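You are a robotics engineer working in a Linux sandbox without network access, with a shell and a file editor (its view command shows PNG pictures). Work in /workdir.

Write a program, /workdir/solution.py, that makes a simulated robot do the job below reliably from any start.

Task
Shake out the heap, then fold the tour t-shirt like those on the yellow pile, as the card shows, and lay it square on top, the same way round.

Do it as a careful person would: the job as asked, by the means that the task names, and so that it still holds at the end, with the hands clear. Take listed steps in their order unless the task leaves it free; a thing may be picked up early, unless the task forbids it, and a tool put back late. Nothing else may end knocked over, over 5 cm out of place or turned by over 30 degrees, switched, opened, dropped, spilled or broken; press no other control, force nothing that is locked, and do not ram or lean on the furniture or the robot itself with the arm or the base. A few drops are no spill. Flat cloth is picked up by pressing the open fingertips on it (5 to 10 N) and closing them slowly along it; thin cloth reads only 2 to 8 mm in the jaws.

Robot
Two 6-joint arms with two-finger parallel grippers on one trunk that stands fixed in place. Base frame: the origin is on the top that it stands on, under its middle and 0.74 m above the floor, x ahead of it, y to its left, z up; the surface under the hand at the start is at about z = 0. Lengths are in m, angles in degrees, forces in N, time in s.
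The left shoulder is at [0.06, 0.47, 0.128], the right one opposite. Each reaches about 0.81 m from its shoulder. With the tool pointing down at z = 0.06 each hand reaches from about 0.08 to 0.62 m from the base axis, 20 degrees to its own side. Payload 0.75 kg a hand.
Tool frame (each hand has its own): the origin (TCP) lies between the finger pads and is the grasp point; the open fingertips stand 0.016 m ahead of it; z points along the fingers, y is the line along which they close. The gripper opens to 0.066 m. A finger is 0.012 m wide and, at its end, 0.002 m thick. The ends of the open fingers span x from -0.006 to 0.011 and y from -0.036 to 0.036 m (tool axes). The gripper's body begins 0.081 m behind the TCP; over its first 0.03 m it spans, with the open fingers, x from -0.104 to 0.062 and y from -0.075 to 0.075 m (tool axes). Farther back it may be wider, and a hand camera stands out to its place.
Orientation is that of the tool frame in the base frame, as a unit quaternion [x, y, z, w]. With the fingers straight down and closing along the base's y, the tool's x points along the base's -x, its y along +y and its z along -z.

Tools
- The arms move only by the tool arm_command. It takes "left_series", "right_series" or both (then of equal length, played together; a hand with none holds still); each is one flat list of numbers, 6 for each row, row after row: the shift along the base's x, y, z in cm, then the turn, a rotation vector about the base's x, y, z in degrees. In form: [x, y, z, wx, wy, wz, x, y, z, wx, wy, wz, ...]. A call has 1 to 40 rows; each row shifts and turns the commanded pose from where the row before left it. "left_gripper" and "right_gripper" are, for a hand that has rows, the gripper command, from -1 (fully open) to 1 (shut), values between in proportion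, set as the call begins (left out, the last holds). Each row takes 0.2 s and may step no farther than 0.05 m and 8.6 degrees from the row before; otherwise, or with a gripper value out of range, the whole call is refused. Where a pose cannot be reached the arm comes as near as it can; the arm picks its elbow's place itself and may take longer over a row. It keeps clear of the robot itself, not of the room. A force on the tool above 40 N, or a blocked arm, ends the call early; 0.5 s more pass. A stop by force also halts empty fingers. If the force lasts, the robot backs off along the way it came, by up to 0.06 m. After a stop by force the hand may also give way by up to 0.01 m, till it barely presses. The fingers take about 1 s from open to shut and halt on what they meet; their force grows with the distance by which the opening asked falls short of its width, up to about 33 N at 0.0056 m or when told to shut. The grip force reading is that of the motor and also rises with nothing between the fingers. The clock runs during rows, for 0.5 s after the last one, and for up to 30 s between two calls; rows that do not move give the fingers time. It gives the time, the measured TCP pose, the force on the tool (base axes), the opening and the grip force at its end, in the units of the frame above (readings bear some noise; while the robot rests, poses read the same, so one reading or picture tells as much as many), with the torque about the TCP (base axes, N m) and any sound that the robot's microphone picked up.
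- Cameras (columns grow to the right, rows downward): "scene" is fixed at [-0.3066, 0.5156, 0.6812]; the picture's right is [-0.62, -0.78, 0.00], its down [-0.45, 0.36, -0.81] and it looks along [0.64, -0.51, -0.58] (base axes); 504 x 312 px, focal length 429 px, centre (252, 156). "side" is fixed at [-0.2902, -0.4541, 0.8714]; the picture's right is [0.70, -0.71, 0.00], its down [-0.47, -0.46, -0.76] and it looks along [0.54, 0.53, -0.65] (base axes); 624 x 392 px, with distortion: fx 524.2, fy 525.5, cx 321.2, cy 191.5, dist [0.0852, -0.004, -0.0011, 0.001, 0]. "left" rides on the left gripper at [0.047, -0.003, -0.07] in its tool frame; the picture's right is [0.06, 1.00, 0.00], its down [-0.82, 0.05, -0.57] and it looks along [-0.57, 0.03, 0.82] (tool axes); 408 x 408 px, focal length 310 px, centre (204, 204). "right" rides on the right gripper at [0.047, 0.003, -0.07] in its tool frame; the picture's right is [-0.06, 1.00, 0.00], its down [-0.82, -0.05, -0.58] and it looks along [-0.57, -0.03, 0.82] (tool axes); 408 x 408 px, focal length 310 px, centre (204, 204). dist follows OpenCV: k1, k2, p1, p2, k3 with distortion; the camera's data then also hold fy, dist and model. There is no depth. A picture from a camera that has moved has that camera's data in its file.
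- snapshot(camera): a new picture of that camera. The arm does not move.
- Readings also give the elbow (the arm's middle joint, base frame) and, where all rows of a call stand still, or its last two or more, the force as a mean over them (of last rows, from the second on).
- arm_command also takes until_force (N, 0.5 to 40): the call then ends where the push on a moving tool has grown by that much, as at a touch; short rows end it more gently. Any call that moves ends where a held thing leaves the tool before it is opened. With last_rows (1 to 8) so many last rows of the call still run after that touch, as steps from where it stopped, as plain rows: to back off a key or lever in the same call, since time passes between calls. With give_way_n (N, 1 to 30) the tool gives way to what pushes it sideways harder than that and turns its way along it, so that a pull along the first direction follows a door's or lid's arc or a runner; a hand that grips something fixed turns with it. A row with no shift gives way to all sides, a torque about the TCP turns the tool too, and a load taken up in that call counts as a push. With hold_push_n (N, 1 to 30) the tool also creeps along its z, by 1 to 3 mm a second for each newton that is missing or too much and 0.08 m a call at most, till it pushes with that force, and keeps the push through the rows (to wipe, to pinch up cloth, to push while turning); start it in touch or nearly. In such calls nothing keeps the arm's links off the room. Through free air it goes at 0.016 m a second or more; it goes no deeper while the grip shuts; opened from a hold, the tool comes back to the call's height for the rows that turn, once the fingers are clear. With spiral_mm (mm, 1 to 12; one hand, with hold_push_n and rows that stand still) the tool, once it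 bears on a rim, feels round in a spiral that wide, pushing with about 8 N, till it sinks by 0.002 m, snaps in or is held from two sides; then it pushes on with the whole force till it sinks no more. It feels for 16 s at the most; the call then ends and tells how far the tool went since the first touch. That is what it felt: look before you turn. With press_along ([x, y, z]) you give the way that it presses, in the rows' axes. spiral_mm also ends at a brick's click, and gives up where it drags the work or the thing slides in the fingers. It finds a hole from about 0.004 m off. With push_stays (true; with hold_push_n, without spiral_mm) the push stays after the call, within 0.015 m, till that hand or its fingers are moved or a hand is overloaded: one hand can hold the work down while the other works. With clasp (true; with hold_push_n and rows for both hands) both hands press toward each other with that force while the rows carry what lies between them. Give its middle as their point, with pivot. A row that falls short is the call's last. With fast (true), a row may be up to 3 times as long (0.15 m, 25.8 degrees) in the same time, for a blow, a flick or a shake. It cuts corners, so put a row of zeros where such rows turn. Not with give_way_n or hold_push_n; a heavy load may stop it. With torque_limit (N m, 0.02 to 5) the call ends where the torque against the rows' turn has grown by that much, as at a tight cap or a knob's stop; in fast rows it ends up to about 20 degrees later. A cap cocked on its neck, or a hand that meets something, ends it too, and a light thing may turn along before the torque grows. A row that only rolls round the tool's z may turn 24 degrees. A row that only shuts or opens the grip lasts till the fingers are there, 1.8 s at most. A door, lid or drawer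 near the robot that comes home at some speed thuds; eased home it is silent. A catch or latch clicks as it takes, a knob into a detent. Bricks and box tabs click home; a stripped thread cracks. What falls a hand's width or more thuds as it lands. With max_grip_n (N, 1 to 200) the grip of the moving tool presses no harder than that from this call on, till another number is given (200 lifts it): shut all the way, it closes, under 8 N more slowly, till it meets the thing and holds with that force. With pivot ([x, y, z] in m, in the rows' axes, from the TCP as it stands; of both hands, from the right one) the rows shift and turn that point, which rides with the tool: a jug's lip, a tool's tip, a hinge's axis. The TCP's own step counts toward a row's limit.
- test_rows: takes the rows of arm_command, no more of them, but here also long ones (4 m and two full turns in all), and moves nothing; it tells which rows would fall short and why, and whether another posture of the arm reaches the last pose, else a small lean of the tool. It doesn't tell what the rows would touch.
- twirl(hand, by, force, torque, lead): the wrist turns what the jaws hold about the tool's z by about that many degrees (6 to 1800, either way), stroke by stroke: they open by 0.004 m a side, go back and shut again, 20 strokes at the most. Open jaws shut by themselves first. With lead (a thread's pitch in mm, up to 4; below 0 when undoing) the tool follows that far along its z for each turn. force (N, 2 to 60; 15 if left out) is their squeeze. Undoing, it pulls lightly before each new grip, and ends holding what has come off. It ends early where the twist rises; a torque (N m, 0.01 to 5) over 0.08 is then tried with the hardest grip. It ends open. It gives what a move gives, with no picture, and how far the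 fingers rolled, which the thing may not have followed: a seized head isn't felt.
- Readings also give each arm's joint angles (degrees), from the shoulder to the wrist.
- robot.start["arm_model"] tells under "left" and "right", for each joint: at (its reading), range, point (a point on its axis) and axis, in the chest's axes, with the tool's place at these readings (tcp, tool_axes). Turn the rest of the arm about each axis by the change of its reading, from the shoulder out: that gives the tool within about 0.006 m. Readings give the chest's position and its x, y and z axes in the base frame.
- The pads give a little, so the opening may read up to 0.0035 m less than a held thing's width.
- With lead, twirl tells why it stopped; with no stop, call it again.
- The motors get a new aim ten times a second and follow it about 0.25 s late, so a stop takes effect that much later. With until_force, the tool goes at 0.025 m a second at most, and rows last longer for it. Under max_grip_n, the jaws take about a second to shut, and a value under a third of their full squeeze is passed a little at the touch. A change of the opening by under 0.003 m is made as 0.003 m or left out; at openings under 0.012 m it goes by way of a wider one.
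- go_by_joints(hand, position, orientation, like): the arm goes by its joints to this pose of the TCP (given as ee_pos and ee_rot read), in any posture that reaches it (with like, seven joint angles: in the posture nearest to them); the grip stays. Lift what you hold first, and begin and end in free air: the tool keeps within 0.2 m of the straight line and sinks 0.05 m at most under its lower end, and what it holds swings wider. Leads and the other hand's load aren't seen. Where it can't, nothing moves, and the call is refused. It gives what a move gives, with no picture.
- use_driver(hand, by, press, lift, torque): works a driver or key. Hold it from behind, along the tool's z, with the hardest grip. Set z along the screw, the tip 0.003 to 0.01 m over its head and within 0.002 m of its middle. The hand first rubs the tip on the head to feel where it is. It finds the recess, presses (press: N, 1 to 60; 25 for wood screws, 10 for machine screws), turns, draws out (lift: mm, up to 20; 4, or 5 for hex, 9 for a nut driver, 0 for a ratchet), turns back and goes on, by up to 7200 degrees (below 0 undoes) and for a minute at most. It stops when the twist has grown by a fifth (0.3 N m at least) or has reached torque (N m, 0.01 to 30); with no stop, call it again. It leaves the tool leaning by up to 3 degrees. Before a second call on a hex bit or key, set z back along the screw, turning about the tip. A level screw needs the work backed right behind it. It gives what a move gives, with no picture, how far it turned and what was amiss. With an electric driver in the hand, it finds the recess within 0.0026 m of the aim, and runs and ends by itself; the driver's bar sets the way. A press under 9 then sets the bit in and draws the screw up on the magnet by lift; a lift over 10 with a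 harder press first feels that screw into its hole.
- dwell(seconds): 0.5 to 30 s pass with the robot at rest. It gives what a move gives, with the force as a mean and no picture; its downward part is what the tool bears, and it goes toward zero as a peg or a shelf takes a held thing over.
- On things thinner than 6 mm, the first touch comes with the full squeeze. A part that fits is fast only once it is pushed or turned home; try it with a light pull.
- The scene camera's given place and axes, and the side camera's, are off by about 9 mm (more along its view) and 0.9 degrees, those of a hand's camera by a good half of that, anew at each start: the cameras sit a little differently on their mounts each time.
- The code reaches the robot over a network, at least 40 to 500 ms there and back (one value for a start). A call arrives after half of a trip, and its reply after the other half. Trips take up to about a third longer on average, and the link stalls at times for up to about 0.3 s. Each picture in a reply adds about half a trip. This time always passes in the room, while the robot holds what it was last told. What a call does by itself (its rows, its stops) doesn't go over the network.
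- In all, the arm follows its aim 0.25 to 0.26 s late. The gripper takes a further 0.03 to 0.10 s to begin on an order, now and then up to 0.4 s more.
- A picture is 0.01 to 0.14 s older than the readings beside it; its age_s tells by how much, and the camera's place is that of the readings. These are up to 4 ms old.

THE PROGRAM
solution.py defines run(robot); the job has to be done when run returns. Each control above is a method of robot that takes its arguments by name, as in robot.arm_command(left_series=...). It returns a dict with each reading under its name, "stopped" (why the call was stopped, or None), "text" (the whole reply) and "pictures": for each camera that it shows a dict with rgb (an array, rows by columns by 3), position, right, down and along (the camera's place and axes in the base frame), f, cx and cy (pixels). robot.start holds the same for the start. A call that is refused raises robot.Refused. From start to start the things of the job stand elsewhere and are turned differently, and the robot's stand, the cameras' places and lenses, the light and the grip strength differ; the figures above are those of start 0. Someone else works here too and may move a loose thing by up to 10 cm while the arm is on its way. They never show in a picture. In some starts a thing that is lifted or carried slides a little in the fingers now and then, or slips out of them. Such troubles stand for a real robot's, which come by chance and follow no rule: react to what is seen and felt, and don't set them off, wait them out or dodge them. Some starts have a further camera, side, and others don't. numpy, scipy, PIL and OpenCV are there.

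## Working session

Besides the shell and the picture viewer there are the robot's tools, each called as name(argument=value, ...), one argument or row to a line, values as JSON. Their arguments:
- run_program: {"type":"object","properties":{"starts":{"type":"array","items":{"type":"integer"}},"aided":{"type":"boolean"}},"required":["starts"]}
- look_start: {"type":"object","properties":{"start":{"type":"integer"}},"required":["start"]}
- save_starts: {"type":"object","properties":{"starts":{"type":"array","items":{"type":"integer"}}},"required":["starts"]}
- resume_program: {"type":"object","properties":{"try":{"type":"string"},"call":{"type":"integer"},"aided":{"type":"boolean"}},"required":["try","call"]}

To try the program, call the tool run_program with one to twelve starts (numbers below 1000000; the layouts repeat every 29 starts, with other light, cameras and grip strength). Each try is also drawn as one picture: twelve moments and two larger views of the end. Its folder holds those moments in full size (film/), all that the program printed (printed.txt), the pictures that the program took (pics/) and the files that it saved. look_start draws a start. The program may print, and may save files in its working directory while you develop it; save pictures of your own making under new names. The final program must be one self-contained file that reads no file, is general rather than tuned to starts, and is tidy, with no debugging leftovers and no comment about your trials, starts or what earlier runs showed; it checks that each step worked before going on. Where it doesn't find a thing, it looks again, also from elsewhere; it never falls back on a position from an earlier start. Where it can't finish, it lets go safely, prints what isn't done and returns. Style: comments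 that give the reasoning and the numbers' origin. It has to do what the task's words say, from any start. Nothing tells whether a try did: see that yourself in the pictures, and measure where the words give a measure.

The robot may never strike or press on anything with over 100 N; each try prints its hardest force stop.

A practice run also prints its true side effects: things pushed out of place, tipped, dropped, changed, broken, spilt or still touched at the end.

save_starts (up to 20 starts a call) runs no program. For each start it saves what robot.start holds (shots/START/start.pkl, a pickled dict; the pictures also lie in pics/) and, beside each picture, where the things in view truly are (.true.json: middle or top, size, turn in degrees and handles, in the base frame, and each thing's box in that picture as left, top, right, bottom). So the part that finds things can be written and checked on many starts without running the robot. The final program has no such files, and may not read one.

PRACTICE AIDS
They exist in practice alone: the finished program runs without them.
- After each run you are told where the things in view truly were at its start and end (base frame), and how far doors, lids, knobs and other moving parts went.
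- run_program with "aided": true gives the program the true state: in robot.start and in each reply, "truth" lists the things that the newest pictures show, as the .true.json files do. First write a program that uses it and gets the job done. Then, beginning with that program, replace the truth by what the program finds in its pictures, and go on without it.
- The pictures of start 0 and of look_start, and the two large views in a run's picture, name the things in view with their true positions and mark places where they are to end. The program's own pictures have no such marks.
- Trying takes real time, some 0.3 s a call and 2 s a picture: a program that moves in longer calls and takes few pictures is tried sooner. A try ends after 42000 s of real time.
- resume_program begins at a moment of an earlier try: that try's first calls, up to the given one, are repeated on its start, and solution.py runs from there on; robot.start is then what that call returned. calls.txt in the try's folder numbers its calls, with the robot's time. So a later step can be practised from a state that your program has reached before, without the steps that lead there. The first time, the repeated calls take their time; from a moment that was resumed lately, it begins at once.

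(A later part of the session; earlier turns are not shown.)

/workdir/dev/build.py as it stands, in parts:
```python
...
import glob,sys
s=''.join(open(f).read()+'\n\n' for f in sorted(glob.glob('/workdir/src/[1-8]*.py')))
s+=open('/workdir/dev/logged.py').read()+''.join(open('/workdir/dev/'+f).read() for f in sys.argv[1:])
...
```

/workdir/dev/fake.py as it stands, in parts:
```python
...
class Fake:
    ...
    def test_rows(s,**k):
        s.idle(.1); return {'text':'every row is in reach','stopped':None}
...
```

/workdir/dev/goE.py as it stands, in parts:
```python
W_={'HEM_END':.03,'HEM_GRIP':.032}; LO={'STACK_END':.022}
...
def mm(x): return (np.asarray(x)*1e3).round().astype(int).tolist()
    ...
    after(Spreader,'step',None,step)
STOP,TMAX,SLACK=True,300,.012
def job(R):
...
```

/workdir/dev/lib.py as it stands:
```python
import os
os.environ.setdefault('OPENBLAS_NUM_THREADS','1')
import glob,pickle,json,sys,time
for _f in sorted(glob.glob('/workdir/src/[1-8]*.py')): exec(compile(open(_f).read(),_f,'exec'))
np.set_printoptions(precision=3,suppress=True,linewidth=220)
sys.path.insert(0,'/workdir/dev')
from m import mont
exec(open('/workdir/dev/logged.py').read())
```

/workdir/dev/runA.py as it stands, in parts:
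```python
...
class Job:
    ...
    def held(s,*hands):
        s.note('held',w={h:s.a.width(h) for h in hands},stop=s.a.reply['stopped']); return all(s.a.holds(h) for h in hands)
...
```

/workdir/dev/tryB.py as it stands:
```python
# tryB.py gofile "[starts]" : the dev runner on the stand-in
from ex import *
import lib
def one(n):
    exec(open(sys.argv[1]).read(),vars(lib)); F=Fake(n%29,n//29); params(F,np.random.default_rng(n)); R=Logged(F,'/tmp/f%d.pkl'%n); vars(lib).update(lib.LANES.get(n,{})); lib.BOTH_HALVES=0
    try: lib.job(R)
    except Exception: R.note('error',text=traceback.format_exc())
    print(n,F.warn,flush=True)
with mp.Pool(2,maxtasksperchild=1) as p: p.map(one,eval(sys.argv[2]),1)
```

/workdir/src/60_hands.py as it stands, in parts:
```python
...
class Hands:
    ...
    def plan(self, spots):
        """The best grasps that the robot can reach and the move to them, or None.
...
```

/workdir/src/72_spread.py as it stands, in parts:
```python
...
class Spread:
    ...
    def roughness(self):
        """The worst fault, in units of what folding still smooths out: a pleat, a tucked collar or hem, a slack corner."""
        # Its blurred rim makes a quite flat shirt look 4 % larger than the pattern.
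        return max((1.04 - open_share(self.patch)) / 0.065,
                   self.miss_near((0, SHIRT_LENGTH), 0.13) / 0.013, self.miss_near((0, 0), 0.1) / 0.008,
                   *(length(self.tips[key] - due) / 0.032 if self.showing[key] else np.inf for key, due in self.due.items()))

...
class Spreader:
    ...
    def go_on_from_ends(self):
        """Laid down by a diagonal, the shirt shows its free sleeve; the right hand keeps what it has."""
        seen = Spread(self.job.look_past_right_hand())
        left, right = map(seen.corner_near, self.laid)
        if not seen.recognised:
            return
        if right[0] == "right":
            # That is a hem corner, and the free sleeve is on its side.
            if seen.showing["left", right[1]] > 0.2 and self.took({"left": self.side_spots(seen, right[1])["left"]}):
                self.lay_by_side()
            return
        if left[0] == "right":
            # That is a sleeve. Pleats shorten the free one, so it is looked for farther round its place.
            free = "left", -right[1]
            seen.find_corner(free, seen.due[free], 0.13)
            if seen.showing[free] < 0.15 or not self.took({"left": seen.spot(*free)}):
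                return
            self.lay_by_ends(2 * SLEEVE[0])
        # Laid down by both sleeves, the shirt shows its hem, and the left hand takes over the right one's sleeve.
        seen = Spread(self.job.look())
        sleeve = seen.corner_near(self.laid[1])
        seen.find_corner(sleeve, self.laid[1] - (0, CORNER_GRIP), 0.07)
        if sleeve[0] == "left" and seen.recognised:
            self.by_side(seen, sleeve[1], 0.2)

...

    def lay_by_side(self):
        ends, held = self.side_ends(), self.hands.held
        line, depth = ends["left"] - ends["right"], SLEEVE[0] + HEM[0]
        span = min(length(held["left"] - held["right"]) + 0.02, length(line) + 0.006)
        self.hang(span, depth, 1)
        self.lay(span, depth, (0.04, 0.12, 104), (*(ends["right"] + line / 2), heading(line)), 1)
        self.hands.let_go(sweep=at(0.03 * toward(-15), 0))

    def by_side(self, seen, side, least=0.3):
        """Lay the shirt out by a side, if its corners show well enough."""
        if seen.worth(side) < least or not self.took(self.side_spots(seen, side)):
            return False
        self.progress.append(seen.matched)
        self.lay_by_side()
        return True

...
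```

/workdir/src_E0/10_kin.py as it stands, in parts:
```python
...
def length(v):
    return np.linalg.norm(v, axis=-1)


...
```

```bash
cd /workdir; python3 - <<'EOF'
def sub(f,a,b,n=1):
    p='/workdir/src/'+f; s=open(p).read(); assert s.count(a)>=1,(f,a); open(p,'w').write(s.replace(a,b,n))
sub('72_spread.py','seen.showing[free] < 0.15','seen.showing[free] < 0.1')
sub('72_spread.py','self.by_side(seen, sleeve[1], 0.2)','self.by_side(seen, sleeve[1], least=0.2, slack=0.045)')
sub('72_spread.py','''    def lay_by_side(self):
''','''    def lay_by_side(self, slack=0.02):
        """Lay the shirt out by a side, drawing so much slack out of it."""
''')
sub('72_spread.py','''span = min(length(held["left"] - held["right"]) + 0.02, length(line) + 0.006)''','''span = min(length(held["left"] - held["right"]) + slack, length(line) + 0.006)''')
sub('72_spread.py','def by_side(self, seen, side, least=0.3):','def by_side(self, seen, side, least=0.3, slack=0.02):')
sub('72_spread.py','''        self.progress.append(seen.matched)
        self.lay_by_side()''','''        self.progress.append(seen.matched)
        self.lay_by_side(slack)''')
s=open('dev/goE.py').read()
s=s.replace(s[s.index('LANES='):s.index('def mm(')],"LANES={29:{},57:W_,34:LO,36:{**W_,**LO},39:{},41:W_,42:LO,43:{**W_,**LO},45:{},46:W_,49:LO,54:{**W_,**LO}}\n")
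open('dev/goE.py','w').write(s)
EOF
cd dev; sed -i 's/STOP,TMAX,SLACK=True,300,.012/STOP,TMAX,SLACK=True,300,.012/' goE.py; cp goE.py /tmp/goT.py; sed -i 's/True,300,.012/True,200,.08/' /tmp/goT.py; python3 tryB.py /tmp/goT.py "[8,1]"; python3 rl.py f "[8,1]"; python3 build.py goE.py; cp -r ../src ../src_E
```

```text
1 {'overstretch': (0.015, 88.0)}
8 {'overstretch': (0.01, 108.4)}
== 8 wall 1 min sim 191: cal(0,0.00) L[ 0.16] m0.21 22:P[l2.0] 439 36:P[l2.0] 491 48:P[r2.0] ENDS570 L[keep 0.66] m0.46 66:P[l2.0] ENDS542 L[ 0.64] m0.65 85:P[l2.0 r2.0] L[ 0.96] m1.26^r1.7 side 104:P[l2.0 r2.0] L[ 1.00] m1.63r0.7 m1.63r0.7 124:P[l2.0 r2.0] L[side- 0.69] m0.96 m0.96 138:P[l2.0 r2.0] L[side1 0.39] O459[134, 145, 157] 153:P[l2.0 r2.0] c[8, -32] L[hem 0.20] O221[161, 161, 163] pile1 176:P[l2.0 r2.0] L[end 0.21] off[11, 10] th24 out[0, -5, -4, 1] END stacked
== 1 wall 1 min sim 170: cal(0,0.00) L[ 0.18] m0.17 22:P[l2.0] 305 36:P[l2.0] 520 48:P[r2.0] ENDS570 L[keep 0.69] m1.05^ 65:P[l2.0] L[ 0.95] m1.30 side 85:P[l2.0 r2.0] L[ 0.99] m1.50r1.0 m1.50r1.0 105:P[l2.0 r2.0] L[side- 0.66] m0.96 m0.96 118:P[l2.0 r2.0] L[side1 0.36] O458[125, 137, 155] 133:P[l2.0 r2.0] c[2, -31] L[hem 0.19] O225[143, 157, 156] pile1 155:P[l2.0 r2.0] L[end 0.24] off[0, 28] th26 out[55, -5, -5, 8] END stacked
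```

run_program(
  starts=[29,57,34,36,39,41,42,43,45,46,49,54],
  aided=true,
)

```text
start 29: the program ran to its end; ended at 331 s after 170 calls; force stops 0; side effects: tour tee is still touched; picture: runs/021_start29/film.png
truly, at the start (base frame, m): tour t-shirt middle [0.127, 0.139, 0.035], its own corners (two of the hem, then the upper outer ends) [[0.102, 0.199, 0.001], [0.149, 0.148, 0.001], [0.115, 0.033, 0.002], [0.087, 0.115, 0.001]], the middle of its top edge [0.106, 0.124, 0.078], 17% lying open; orange patch plug middle [0.278, -0.539, 0.007], turned 11.0 degrees; orange patch plug middle [0.242, -0.539, 0.007], turned 172.0 degrees; red patch plug middle [0.203, -0.539, 0.007], turned 8.0 degrees; orange patch lead middle [0.26, -0.65, 0.003]; red patch plug middle [0.167, -0.539, 0.007], turned 155.0 degrees; red patch lead middle [0.185, -0.65, 0.003]; folding card middle [0.556, -0.136, 0.133], turned -95.0 degrees; folded tour t-shirt middle [0.061, -0.228, 0.031], turned -74.0 degrees
truly, at the end (base frame, m): tour t-shirt middle [0.336, 0.352, 0.017], its own corners (two of the hem, then the upper outer ends) [[0.345, 0.181, 0.013], [0.324, 0.137, 0.007], [0.297, 0.268, 0.005], [0.327, 0.526, 0.036]], the middle of its top edge [0.294, 0.423, 0.035], 33% lying open; folding card middle [0.556, -0.136, 0.133], turned -95.0 degrees

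start 57: the program ran to its end; ended at 337 s after 183 calls; force stops 0; side effects: none; picture: runs/021_start57/film.png
truly, at the start (base frame, m): tour t-shirt middle [0.177, 0.189, 0.035], its own corners (two of the hem, then the upper outer ends) [[0.152, 0.249, 0.001], [0.199, 0.198, 0.001], [0.165, 0.083, 0.002], [0.137, 0.165, 0.001]], the middle of its top edge [0.156, 0.174, 0.078], 17% lying open; orange patch plug middle [0.328, -0.489, 0.007], turned 11.0 degrees; orange patch plug middle [0.292, -0.489, 0.007], turned 172.0 degrees; red patch plug middle [0.253, -0.489, 0.007], turned 8.0 degrees; orange patch lead middle [0.31, -0.6, 0.003]; red patch plug middle [0.217, -0.489, 0.007], turned 155.0 degrees; red patch lead middle [0.235, -0.6, 0.003]; folded tour t-shirt middle [0.158, -0.17, 0.031], turned -89.0 degrees; folded tour t-shirt middle [0.153, -0.176, 0.01], turned -92.0 degrees; folding card middle [0.594, -0.083, 0.133], turned -90.0 degrees
truly, at the end (base frame, m): tour t-shirt middle [0.314, 0.188, 0.006], its own corners (two of the hem, then the upper outer ends) [[0.476, -0.055, 0.01], [0.278, -0.058, 0.014], [0.234, 0.312, 0.011], [0.56, 0.317, 0.007]], the middle of its top edge [0.289, 0.406, 0.002], 80% lying open

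start 34: the program ran to its end; ended at 223 s after 145 calls; force stops 0; side effects: none; picture: runs/021_start34/film.png
truly, at the start (base frame, m): tour t-shirt middle [0.194, 0.127, 0.036], its own corners (two of the hem, then the upper outer ends) [[0.121, 0.131, 0.003], [0.206, 0.148, 0.02], [0.21, 0.026, 0.001], [0.14, 0.204, 0.001]], the middle of its top edge [0.287, 0.079, 0.003], 17% lying open; orange patch plug middle [0.328, -0.539, 0.007], turned 11.0 degrees; orange patch plug middle [0.292, -0.539, 0.007], turned 172.0 degrees; red patch plug middle [0.253, -0.539, 0.007], turned 8.0 degrees; orange patch lead middle [0.31, -0.65, 0.003]; folded tour t-shirt middle [0.115, -0.21, 0.031], turned -75.0 degrees; folded tour t-shirt middle [0.111, -0.217, 0.01], turned -78.0 degrees
truly, at the end (base frame, m): tour t-shirt middle [0.091, -0.228, 0.055], its own corners (two of the hem, then the upper outer ends) [[0.194, -0.193, 0.052], [0.182, -0.214, 0.057], [0.088, -0.192, 0.054], [0.14, -0.269, 0.053]], the middle of its top edge [0.19, -0.184, 0.059], 25% lying open; folded tour t-shirt middle [0.115, -0.21, 0.031], turned -75.0 degrees; folded tour t-shirt middle [0.111, -0.217, 0.01], turned -78.0 degrees

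start 36: the program ran to its end; ended at 371 s after 185 calls; force stops 0; side effects: none; picture: runs/021_start36/film.png
truly, at the start (base frame, m): tour t-shirt middle [0.186, 0.163, 0.036], its own corners (two of the hem, then the upper outer ends) [[0.259, 0.159, 0.003], [0.174, 0.142, 0.02], [0.17, 0.264, 0.001], [0.24, 0.086, 0.001]], the middle of its top edge [0.093, 0.211, 0.003], 17% lying open; orange patch plug middle [0.328, -0.489, 0.007], turned 11.0 degrees; orange patch plug middle [0.292, -0.489, 0.007], turned 172.0 degrees; red patch plug middle [0.253, -0.489, 0.007], turned 8.0 degrees; orange patch lead middle [0.31, -0.6, 0.003]; red patch plug middle [0.217, -0.489, 0.007], turned 155.0 degrees; red patch lead middle [0.235, -0.6, 0.003]; folded tour t-shirt middle [0.119, -0.227, 0.031], turned -97.0 degrees; folded tour t-shirt middle [0.113, -0.232, 0.01], turned -100.0 degrees; folding card middle [0.599, -0.092, 0.133], turned -100.0 degrees
truly, at the end (base frame, m): tour t-shirt middle [0.101, -0.233, 0.058], its own corners (two of the hem, then the upper outer ends) [[0.207, -0.244, 0.058], [0.188, -0.271, 0.06], [0.142, -0.195, 0.063], [0.135, -0.295, 0.053]], the middle of its top edge [0.21, -0.234, 0.06], 23% lying open; folded tour t-shirt middle [0.119, -0.227, 0.031], turned -97.0 degrees; folded tour t-shirt middle [0.113, -0.232, 0.01], turned -100.0 degrees

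start 39: the program ran to its end; ended at 210 s after 135 calls; force stops 0; side effects: none; picture: runs/021_start39/film.png
truly, at the start (base frame, m): tour t-shirt middle [0.186, 0.113, 0.036], its own corners (two of the hem, then the upper outer ends) [[0.259, 0.109, 0.003], [0.174, 0.092, 0.02], [0.17, 0.214, 0.001], [0.24, 0.036, 0.001]], the middle of its top edge [0.093, 0.161, 0.003], 17% lying open; orange patch plug middle [0.328, -0.539, 0.007], turned 11.0 degrees; orange patch plug middle [0.292, -0.539, 0.007], turned 172.0 degrees; red patch plug middle [0.253, -0.539, 0.007], turned 8.0 degrees; red patch plug middle [0.217, -0.539, 0.007], turned 155.0 degrees; orange patch lead middle [0.31, -0.65, 0.003]; red patch lead middle [0.235, -0.65, 0.003]; folded tour t-shirt middle [0.182, -0.192, 0.031], turned -106.0 degrees; folded tour t-shirt middle [0.175, -0.196, 0.01], turned -109.0 degrees
truly, at the end (base frame, m): tour t-shirt middle [0.16, -0.202, 0.057], its own corners (two of the hem, then the upper outer ends) [[0.259, -0.208, 0.059], [0.208, -0.273, 0.052], [0.195, -0.178, 0.056], [0.17, -0.249, 0.057]], the middle of its top edge [0.247, -0.218, 0.076], 26% lying open; folded tour t-shirt middle [0.182, -0.192, 0.031], turned -106.0 degrees; folded tour t-shirt middle [0.175, -0.196, 0.01], turned -109.0 degrees

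start 41: the simulator could not run this start; take another

start 42: the program ran to its end; ended at 346 s after 190 calls; force stops 0; side effects: tour tee is still touched; picture: runs/021_start42/film.png
truly, at the start (base frame, m): tour t-shirt middle [0.203, 0.101, 0.035], its own corners (two of the hem, then the upper outer ends) [[0.228, 0.041, 0.001], [0.181, 0.092, 0.001], [0.215, 0.207, 0.002], [0.243, 0.125, 0.001]], the middle of its top edge [0.224, 0.116, 0.078], 17% lying open; orange patch plug middle [0.328, -0.539, 0.007], turned 11.0 degrees; orange patch plug middle [0.292, -0.539, 0.007], turned 172.0 degrees; red patch plug middle [0.253, -0.539, 0.007], turned 8.0 degrees; red patch plug middle [0.217, -0.539, 0.007], turned 155.0 degrees; orange patch lead middle [0.31, -0.65, 0.003]; red patch lead middle [0.235, -0.65, 0.003]; folded tour t-shirt middle [0.185, -0.198, 0.031], turned -100.0 degrees; folded tour t-shirt middle [0.179, -0.203, 0.01], turned -102.0 degrees
truly, at the end (base frame, m): tour t-shirt middle [0.313, -0.055, 0.049], its own corners (two of the hem, then the upper outer ends) [[0.347, -0.211, 0.181], [0.33, -0.219, 0.198], [0.355, 0.061, 0.013], [0.24, 0.055, 0.016]], the middle of its top edge [0.294, 0.142, 0.003], 41% lying open; folded tour t-shirt middle [0.185, -0.198, 0.031], turned -100.0 degrees; folded tour t-shirt middle [0.179, -0.203, 0.01], turned -102.0 degrees; folding card middle [0.594, -0.069, 0.133], turned -95.0 degrees; red patch plug middle [0.253, -0.539, 0.007], turned 8.0 degrees; orange patch plug middle [0.292, -0.539, 0.007], turned 172.0 degrees; red patch plug middle [0.217, -0.539, 0.007], turned 155.0 degrees; orange patch plug middle [0.328, -0.539, 0.007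], turned 11.0 degrees

start 43: the program ran to its end; ended at 304 s after 158 calls; force stops 0; side effects: tour tee is still touched; picture: runs/021_start43/film.png
truly, at the start (base frame, m): tour t-shirt middle [0.177, 0.189, 0.035], its own corners (two of the hem, then the upper outer ends) [[0.152, 0.249, 0.001], [0.199, 0.198, 0.001], [0.165, 0.083, 0.002], [0.137, 0.165, 0.001]], the middle of its top edge [0.156, 0.174, 0.078], 17% lying open; orange patch plug middle [0.328, -0.489, 0.007], turned 11.0 degrees; orange patch plug middle [0.292, -0.489, 0.007], turned 172.0 degrees; red patch plug middle [0.253, -0.489, 0.007], turned 8.0 degrees; orange patch lead middle [0.31, -0.6, 0.003]; red patch plug middle [0.217, -0.489, 0.007], turned 155.0 degrees; red patch lead middle [0.235, -0.6, 0.003]; folded tour t-shirt middle [0.193, -0.25, 0.031], turned -64.0 degrees; folded tour t-shirt middle [0.191, -0.258, 0.01], turned -67.0 degrees
truly, at the end (base frame, m): tour t-shirt middle [0.348, 0.269, 0.014], its own corners (two of the hem, then the upper outer ends) [[0.365, -0.008, 0.013], [0.395, 0.187, 0.015], [0.361, 0.55, 0.016], [0.407, 0.153, 0.01]], the middle of its top edge [0.417, 0.336, 0.004], 42% lying open; folded tour t-shirt middle [0.193, -0.25, 0.031], turned -64.0 degrees; folded tour t-shirt middle [0.191, -0.258, 0.01], turned -67.0 degrees; folding card middle [0.602, 0.036, 0.133], turned -102.0 degrees; orange patch plug middle [0.328, -0.489, 0.007], turned 11.0 degrees; orange patch plug middle [0.292, -0.489, 0.007], turned 172.0 degrees; red patch plug middle [0.253, -0.489, 0.007], turned 8.0 degrees

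start 45: the program ran to its end; ended at 297 s after 166 calls; force stops 0; side effects: none; picture: runs/021_start45/film.png
truly, at the start (base frame, m): tour t-shirt middle [0.186, 0.113, 0.036], its own corners (two of the hem, then the upper outer ends) [[0.259, 0.109, 0.003], [0.174, 0.092, 0.02], [0.17, 0.214, 0.001], [0.24, 0.036, 0.001]], the middle of its top edge [0.093, 0.161, 0.003], 17% lying open; orange patch plug middle [0.328, -0.539, 0.007], turned 11.0 degrees; orange patch plug middle [0.292, -0.539, 0.007], turned 172.0 degrees; red patch plug middle [0.253, -0.539, 0.007], turned 8.0 degrees; red patch plug middle [0.217, -0.539, 0.007], turned 155.0 degrees; orange patch lead middle [0.31, -0.65, 0.003]; red patch lead middle [0.235, -0.65, 0.003]; folded tour t-shirt middle [0.104, -0.204, 0.031], turned -86.0 degrees; folded tour t-shirt middle [0.099, -0.21, 0.01], turned -88.0 degrees
truly, at the end (base frame, m): tour t-shirt middle [0.09, -0.208, 0.057], its own corners (two of the hem, then the upper outer ends) [[0.179, -0.181, 0.058], [0.174, -0.222, 0.05], [0.095, -0.191, 0.051], [0.092, -0.24, 0.05]], the middle of its top edge [0.192, -0.187, 0.057], 27% lying open; folded tour t-shirt middle [0.104, -0.204, 0.031], turned -86.0 degrees; folded tour t-shirt middle [0.099, -0.21, 0.01], turned -88.0 degrees

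start 46: the program ran to its end; ended at 334 s after 140 calls; force stops 0; side effects: tour tee is still touched; picture: runs/021_start46/film.png
truly, at the start (base frame, m): tour t-shirt middle [0.194, 0.127, 0.036], its own corners (two of the hem, then the upper outer ends) [[0.121, 0.131, 0.003], [0.206, 0.148, 0.02], [0.21, 0.026, 0.001], [0.14, 0.204, 0.001]], the middle of its top edge [0.287, 0.079, 0.003], 17% lying open; orange patch plug middle [0.328, -0.539, 0.007], turned 11.0 degrees; orange patch plug middle [0.292, -0.539, 0.007], turned 172.0 degrees; red patch plug middle [0.253, -0.539, 0.007], turned 8.0 degrees; red patch plug middle [0.217, -0.539, 0.007], turned 155.0 degrees; orange patch lead middle [0.31, -0.65, 0.003]; red patch lead middle [0.235, -0.65, 0.003]; folded tour t-shirt middle [0.148, -0.211, 0.031], turned -77.0 degrees; folded tour t-shirt middle [0.144, -0.218, 0.01], turned -80.0 degrees; folding card middle [0.612, -0.097, 0.133], turned -95.0 degrees
truly, at the end (base frame, m): tour t-shirt middle [0.37, 0.191, 0.015], its own corners (two of the hem, then the upper outer ends) [[0.412, -0.053, 0.002], [0.207, 0.201, 0.002], [0.461, 0.456, 0.028], [0.274, 0.004, 0.007]], the middle of its top edge [0.384, 0.204, 0.038], 34% lying open; folding card middle [0.612, -0.097, 0.133], turned -95.0 degrees; folded tour t-shirt middle [0.148, -0.211, 0.031], turned -77.0 degrees; folded tour t-shirt middle [0.144, -0.218, 0.01], turned -80.0 degrees

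start 49: the program ran to its end; ended at 322 s after 291 calls; force stops 2, the hardest at 47 N; side effects: none; picture: runs/021_start49/film.png
truly, at the start (base frame, m): tour t-shirt middle [0.177, 0.189, 0.035], its own corners (two of the hem, then the upper outer ends) [[0.152, 0.249, 0.001], [0.199, 0.198, 0.001], [0.165, 0.083, 0.002], [0.137, 0.165, 0.001]], the middle of its top edge [0.156, 0.174, 0.078], 17% lying open; orange patch plug middle [0.328, -0.489, 0.007], turned 11.0 degrees; orange patch plug middle [0.292, -0.489, 0.007], turned 172.0 degrees; red patch plug middle [0.253, -0.489, 0.007], turned 8.0 degrees; orange patch lead middle [0.31, -0.6, 0.003]; red patch plug middle [0.217, -0.489, 0.007], turned 155.0 degrees; red patch lead middle [0.235, -0.6, 0.003]; folded tour t-shirt middle [0.13, -0.251, 0.031], turned -90.0 degrees; folded tour t-shirt middle [0.124, -0.257, 0.01], turned -92.0 degrees
truly, at the end (base frame, m): tour t-shirt middle [0.281, 0.201, 0.004], its own corners (two of the hem, then the upper outer ends) [[0.468, -0.035, 0.004], [0.146, -0.064, 0.002], [0.013, 0.296, 0.001], [0.442, 0.356, 0.019]], the middle of its top edge [0.269, 0.407, 0.003], 92% lying open

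start 54: the program ran to its end; ended at 354 s after 212 calls; force stops 0; side effects: none; picture: runs/021_start54/film.png
truly, at the start (base frame, m): tour t-shirt middle [0.177, 0.139, 0.035], its own corners (two of the hem, then the upper outer ends) [[0.152, 0.199, 0.001], [0.199, 0.148, 0.001], [0.165, 0.033, 0.002], [0.137, 0.115, 0.001]], the middle of its top edge [0.156, 0.124, 0.078], 17% lying open; orange patch plug middle [0.292, -0.539, 0.007], turned 172.0 degrees; orange patch plug middle [0.328, -0.539, 0.007], turned 11.0 degrees; red patch plug middle [0.253, -0.539, 0.007], turned 8.0 degrees; red patch plug middle [0.217, -0.539, 0.007], turned 155.0 degrees; orange patch lead middle [0.31, -0.65, 0.003]; red patch lead middle [0.235, -0.65, 0.003]; folded tour t-shirt middle [0.186, -0.244, 0.031], turned -66.0 degrees; folded tour t-shirt middle [0.183, -0.251, 0.01], turned -69.0 degrees
truly, at the end (base frame, m): tour t-shirt middle [0.272, -0.005, 0.015], its own corners (two of the hem, then the upper outer ends) [[0.318, 0.046, 0.023], [0.261, 0.097, 0.004], [0.312, 0.016, 0.007], [0.204, 0.026, 0.011]], the middle of its top edge [0.264, 0.105, 0.002], 23% lying open
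```

```bash
cd /workdir/dev; ls ../runs/021_start41 2>/dev/null; python3 rl.py 021 "[29,57,34,36,39,42,43,45,46,49,54]" 2>&1 | cut -c1-1700; python3 rl.py 021 "[41]" 2>&1 | tail -2 | cut -c1-1500
```

```text
log.pkl
pics
printed.txt
solution.py
== 29 wall 165 min sim 330: cal(1325,0.30) L[ 0.17] m0.23 31:P[l8.9] 227 52:P[l3.3] 529 65:P[r3.0] ENDS570 L[keep 0.61] m0.47 nr nr 86:P[l2.2] ENDS542 L[ 0.54] m0.40 m0.40 tip 107:P[l2.2] 449 123:P[l2.2] 491 136:P[r2.2] ENDS570 L[keep 0.61] m0.32 L[ 0.61] m0.50 tip 163:P[l2.2] 488 176:P[r3.0] ENDS570 L[keep 0.53] m0.41 197:P[l2.2] ENDS542 L[ 0.50] m0.43 m0.43 tip 220:P[l2.2] 379 236:P[l3.3] 447 251:P[l3.0] 444 264:P[r3.7] ENDS570 L[keep 0.53] m0.32 L[ 0.53] m0.36 sleeve 289:P[l3.3] 483 304:P[l3.7] 461 320:P[l3.7] 424 330:P[r33.7] END wall
== 57 wall 162 min sim 336: cal(1555,0.23) L[ 0.17] m0.21 24:P[l9.1] 222 38:P[l1.8] 526 50:P[r1.8] ENDS570 L[keep 0.59] m0.46 70:P[l2.8] ENDS542 L[ 0.62] m0.43 m0.43 tip 91:P[l2.1] 450 105:P[l2.8] 478 120:P[l2.4] 520 132:P[r2.4] ENDS570 L[keep 0.52] m0.34 150:P[l3.2] ENDS542 L[ 0.53] m0.40 m0.40 tip 169:P[l2.1] 458 184:P[l3.2] 502 196:P[r2.4] ENDS570 L[keep 0.62] m0.50^ 215:P[l1.8] L[ 0.84] m0.65 side 237:P[l2.4 r2.4] L[ 0.90] m0.95r1.6 side 259:P[l2.4 r1.8] L[ 0.94] m1.05r1.1 side 286:P[l2.4 r2.1] L[ 0.97] m0.96r0.5 m0.97r0.5 312:P[l0.0 r2.1] L[ 0.99] m0.95r0.9 325:P[l1.4 r2.1] STOP(stopped in row 10 (left hand): the held ) T(stopped in row 10 (left hand): the held ) pile1 L[ 0.80] m0.71 END tmax
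== 34 wall 120 min sim 223: cal(1616,0.27) L[ 0.17] m0.19 25:P[l8.1] 242 44:P[l1.6] 509 57:P[r2.9] ENDS570 L[keep 0.61] m0.61 75:P[l2.3] L[ 0.84] m0.85^ side 101:P[l2.3 r2.0] L[ 0.92] m0.78^ side 123:P[l2.5 r2.0] L[ 0.95] m1.19r0.8 m1.19r0.8 146:P[l2.5 r2.3] L[side- 0.72] m0.84 m0.84 161:P[l2.7 r2.3] L[side1 0.49] O477[173, 189, 205] 177:P[l3.1 r2.9] c[6, -7] L[hem 0.26] O245[193, 201, 203] pile1 202:P[l8.1 r7.2] L[end 0.25] off[6, -10] th31 out[1, 22, 13, -7] END stacked
== 36 wall 160 min sim 368: cal(1635,0.33) L[ 0.17] m0.18 38:P[l8.2] 264 55:P[l2.0] 494 69:P[r2.7] ENDS570 L[keep 0.67] m0.51^ 92:P[l2.4] L[ 0.86] m0.71r2.7 side 118:P[l2.6 r2.4] L[ 0.87] m0.75r2.2 side 144:P[l2.6 r2.4] L[ 0.89] m0.93r2.4 side 170:P[l2.6 r2.4] L[ 0.86] m0.75 side 196:P[l2.7 r2.4] L[ 0.90] m0.95r2.5 side 222:P[l1.9 r2.4] L[ 0.90] m1.09r2.6 side 248:P[l2.4 r2.6] L[ 0.95] m1.08r0.9 m1.08r0.9 274:P[l2.2 r2.0] L[side- 0.72] m0.79 m0.79 292:P[l3.1 r3.1] L[side1 0.47] O459[173, 189, 206] 313:P[l4.1 r3.7] c[-2, -21] L[hem 0.26] O238[193, 195, 203] pile1 348:P[l7.1 r5.3] L[end 0.23] off[5, 2] th47 out[0, 6, 0, -9] END stacked
== 39 wall 108 min sim 209: cal(1661,0.29) L[ 0.17] m0.19 29:P[l8.7] 261 49:P[l5.8] 514 62:P[r1.9] ENDS570 L[keep 0.60] m0.54^ 82:P[l2.5] L[ 0.90] m0.98r1.5 side 106:P[l2.5 r1.8] L[ 0.95] m1.08r0.7 m1.08r0.7 130:P[l2.1 r2.4] L[side- 0.73] m0.68 m0.68 146:P[l2.5 r1.8] L[side1 0.50] O474[180, 195, 213] 164:P[l3.4 r3.6] c[-3, -2] L[hem 0.28] O244[203, 207, 210] pile1 192:P[l9.0 r8.7] L[end 0.26] off[9, -1] th36 out[-1, 8, 21, -7] END stacked
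== 42 wall 165 min sim 346: cal(1425,0.31) L[ 0.17] m0.16 26:P[l9.7] 246 40:P[l2.2] 499 53:P[r2.2] ENDS570 L[keep 0.46] m0.73 L[ 0.46] m0.72 tip 77:P[l2.2] 514 90:P[r2.2] ENDS570 L[keep 0.57] m0.39^ 109:P[l2.2] ENDS542 L[ 0.57] m0.33 m0.33 sleeve 130:P[l3.6] 461 144:P[l3.2] 512 157:P[r2.2] ENDS570 L[keep 0.55] m0.44^ 176:P[l2.5] L[ 0.91] m0.95r1.9 side 198:P[l2.5 r2.5] L[ 0.91] m0.93r2.9 side 220:P[l2.5 r3.6] L[ 0.91] m0.89r2.7 side 243:P[l2.5 r2.5] L[ 0.97] m1.13^r0.7 side 267:P[l2.2 r2.2] L[ 0.94] m1.05r1.6 side 290:P[l2.5 r1.8] L[ 0.96] m1.16r0.5 m1.16r0.5 312:P[l2.2 r2.5] L[side- 0.74] m0.69 m0.69 327:P[l2.9 r1.8] L[side1 0.49] O478[183, 191, 199] 343:P[l2.5 r3.2] END wall
== 43 wall 168 min sim 304: cal(1495,0.41) L[ 0.17] m0.17 22:P[l9.0] 211 46:P[l7.6] 518 58:P[r2.3] ENDS570 L[keep 0.54] m0.48 76:P[l2.1] ENDS542 L[ 0.54] m0.33 m0.33 sleeve 94:P[l1.8] 473 113:P[l3.9] 487 125:P[r2.3] ENDS570 L[keep 0.61] m0.34 143:P[l2.3] L[ 0.67] m0.38 tip 166:P[l2.1] 456 183:P[l2.1] 503 195:P[r2.3] ENDS570 L[keep 0.52] m0.41 L[ 0.52] m0.33 tip 218:P[l2.1] 465 237:P[l6.2] 489 249:P[r2.3] ENDS570 L[keep 0.53] m0.38 271:P[l2.3] L[ 0.71] m0.61^ sleeve 297:P[l2.8] END wall
== 45 wall 143 min sim 296: cal(1732,0.26) L[ 0.17] m0.19 36:P[l8.5] 265 53:P[l2.1] 518 67:P[r2.5] ENDS570 L[keep 0.62] m0.51^ 89:P[l2.3] L[ 0.88] m0.77r2.1 side 114:P[l2.3 r1.6] L[ 0.89] m0.87r1.7 side 140:P[l2.3 r3.0] L[ 0.97] m1.08r0.5 m1.08r0.6 169:P[l2.3 r2.3] L[side- 0.74] m0.73 m0.73 187:P[l2.5 r2.5] L[side1 0.51] O474[186, 190, 214] 207:P[l3.5 r2.5] c[-1, -4] L[hem 0.27] O241[200, 207, 216] pile1 245:P[l4.8 r5.3] L[stack 0.27] O235[199, 212, 212] pile1 271:P[l6.7 r6.2] L[end 0.27] off[-4, -5] th36 out[9, 2, 6, -2] END stacked
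== 46 wall 166 min sim 334: cal(1565,0.33) L[ 0.17] m0.17 40:P[l7.4] 226 57:P[l2.3] 507 72:P[r2.2] ENDS570 L[keep 0.49] m0.42 L[ 0.49] m0.41 tip 104:P[l2.2] 462 122:P[l4.7] 420 143:P[l0.0] T(a pinch came up empty) L[ 0.32] m0.28 158:P[l9.8] 193 175:P[l2.8] 455 193:P[l2.4] 465 210:P[l3.1] 423 229:P[r6.0] ENDS570 L[keep 0.57] m0.45^ 253:P[l2.5] ENDS542 REACH L[ 0.60] m0.40 m0.40 sleeve 284:P[l3.0] 474 301:P[l3.0] 489 315:P[r2.2] ENDS570 END wall
== 49 wall 159 min sim 322: cal(1608,0.28) L[ 0.17] m0.19 27:P[l9.0] 213 42:P[l2.0] 501 55:P[r2.2] ENDS570 L[keep 0.56] m0.46 75:P[l2.0] ENDS542 REACH REACH REACH L[ 0.33] m0.19 m0.19 nr nr nr nr nr nr nr tip nr nr nr nr nr nr nr 100:P[l0.0] T(a pinch came up empty) L[ 0.34] m0.18 nr nr nr nr nr nr nr nr nr nr nr nr nr nr nr nr nr nr nr nr nr nr nr nr nr nr nr nr nr nr nr nr nr 116:P[l0.0] L[ 0.34] nr nr nr nr nr nr nr nr nr nr nr nr nr nr nr nr nr nr nr nr nr nr nr nr nr nr nr nr nr nr nr nr nr nr nr nr nr nr nr nr nr nr nr nr nr STOP(stopped in row 8 (right hand): the force) 129:P[l66.0] L[ 0.34] nr nr nr nr nr nr nr nr nr nr nr nr nr nr nr nr nr nr 143:P[l9.0] REACH T(the shirt is not in sight) REACH REACH pile1 L[ 0.22] m0.18 166:P[l9.0] STOP(stopped in row 34 (left hand): the force) T(stopped in row 34 (left hand): the force) pile1 L[ 0.22] m0.23 190:P[l10.0] 270 205:P[l3.0] 489 218:P[r2.8] ENDS570 L[keep 0.71] m0.77 237:P[l2.4] L[ 0.92] m1.17^r2.2 side 260:P[l2.0 r2.2] L[ 0.93] m1.09^r1.9 side 283:P[l2.0 r2.0] L[ 0.94] m1.12^r1.9 side 305:P[l3.2 r2.2] L[ 0.92] m1.08r2.1 END tmax
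== 54 wall 164 min sim 353: cal(1528,0.30) L[ 0.17] m0.25 31:P[l8.8] 211 51:P[l3.6] 505 65:P[r2.2] ENDS570 L[keep 0.60] m0.61 85:P[l2.8] ENDS542 L[ 0.65] m0.58 109:P[l2.0 r2.8] L[ 0.90] m0.89^ side 132:P[l2.4 r3.6] L[ 0.86] m0.72 side 155:P[l2.6 r3.2] L[ 0.89] m0.84r1.8 side 178:P[l2.4 r3.2] L[ 0.92] m0.98r1.2 side 202:P[l2.4 r3.2] L[ 0.93] m1.14r1.0 m1.14r1.0 226:P[l2.4 r2.4] L[side- 0.72] m0.70 m0.70 243:P[l2.2 r3.2] L[side1 0.48] O469[169, 182, 201] 263:P[l4.4 r3.2] c[-24, -20] L[hem 0.25] O233[187, 203, 202] pile1 295:P[l2.6 r7.8] L[stack 0.25] O229[186, 203, 198] pile1 319:P[l3.6 r8.4] L[stack 0.24] O221[186, 204, 197] pile1 STOP(stopped in row 1 (left hand): the held t) 343:P[l4.4 r4.0] T(a hand has only one half of the bundle) pile1 L[ 0.23] m0.29 END tmax
== 41 wall 19 min sim 30: cal(1658,0.28) L[ 0.17] m0.20 30:P[l8.6]
```

```bash
cd /workdir; ls; wc -l src/*.py
```

```text
dev
old
pics
runs
shots
solution.py
src
src_B
src_C
src_D
src_E
src_E0
src_scoop
st
start0
view
  172 src/10_kin.py
  242 src/20_cam.py
  216 src/30_arms.py
  253 src/40_see.py
   76 src/50_table.py
  205 src/60_hands.py
  127 src/70_job.py
  286 src/72_spread.py
  117 src/74_fold.py
   84 src/76_stack.py
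   25 src/78_run.py
 1803 total
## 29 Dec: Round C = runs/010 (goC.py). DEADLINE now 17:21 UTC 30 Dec
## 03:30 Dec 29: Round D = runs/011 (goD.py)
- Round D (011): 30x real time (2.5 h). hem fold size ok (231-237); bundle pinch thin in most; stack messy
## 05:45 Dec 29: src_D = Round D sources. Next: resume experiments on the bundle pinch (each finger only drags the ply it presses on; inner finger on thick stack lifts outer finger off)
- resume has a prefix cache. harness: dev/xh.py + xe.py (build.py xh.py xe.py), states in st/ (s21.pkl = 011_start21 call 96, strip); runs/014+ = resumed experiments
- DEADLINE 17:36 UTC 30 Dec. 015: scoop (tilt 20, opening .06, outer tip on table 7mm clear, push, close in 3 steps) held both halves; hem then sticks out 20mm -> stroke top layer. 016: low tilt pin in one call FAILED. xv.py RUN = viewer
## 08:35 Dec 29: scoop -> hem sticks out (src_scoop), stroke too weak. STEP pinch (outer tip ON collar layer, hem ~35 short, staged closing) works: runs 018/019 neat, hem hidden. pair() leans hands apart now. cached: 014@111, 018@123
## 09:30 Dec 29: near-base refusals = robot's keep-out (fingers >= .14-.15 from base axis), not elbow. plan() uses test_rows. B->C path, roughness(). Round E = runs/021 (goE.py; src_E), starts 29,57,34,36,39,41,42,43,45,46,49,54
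```

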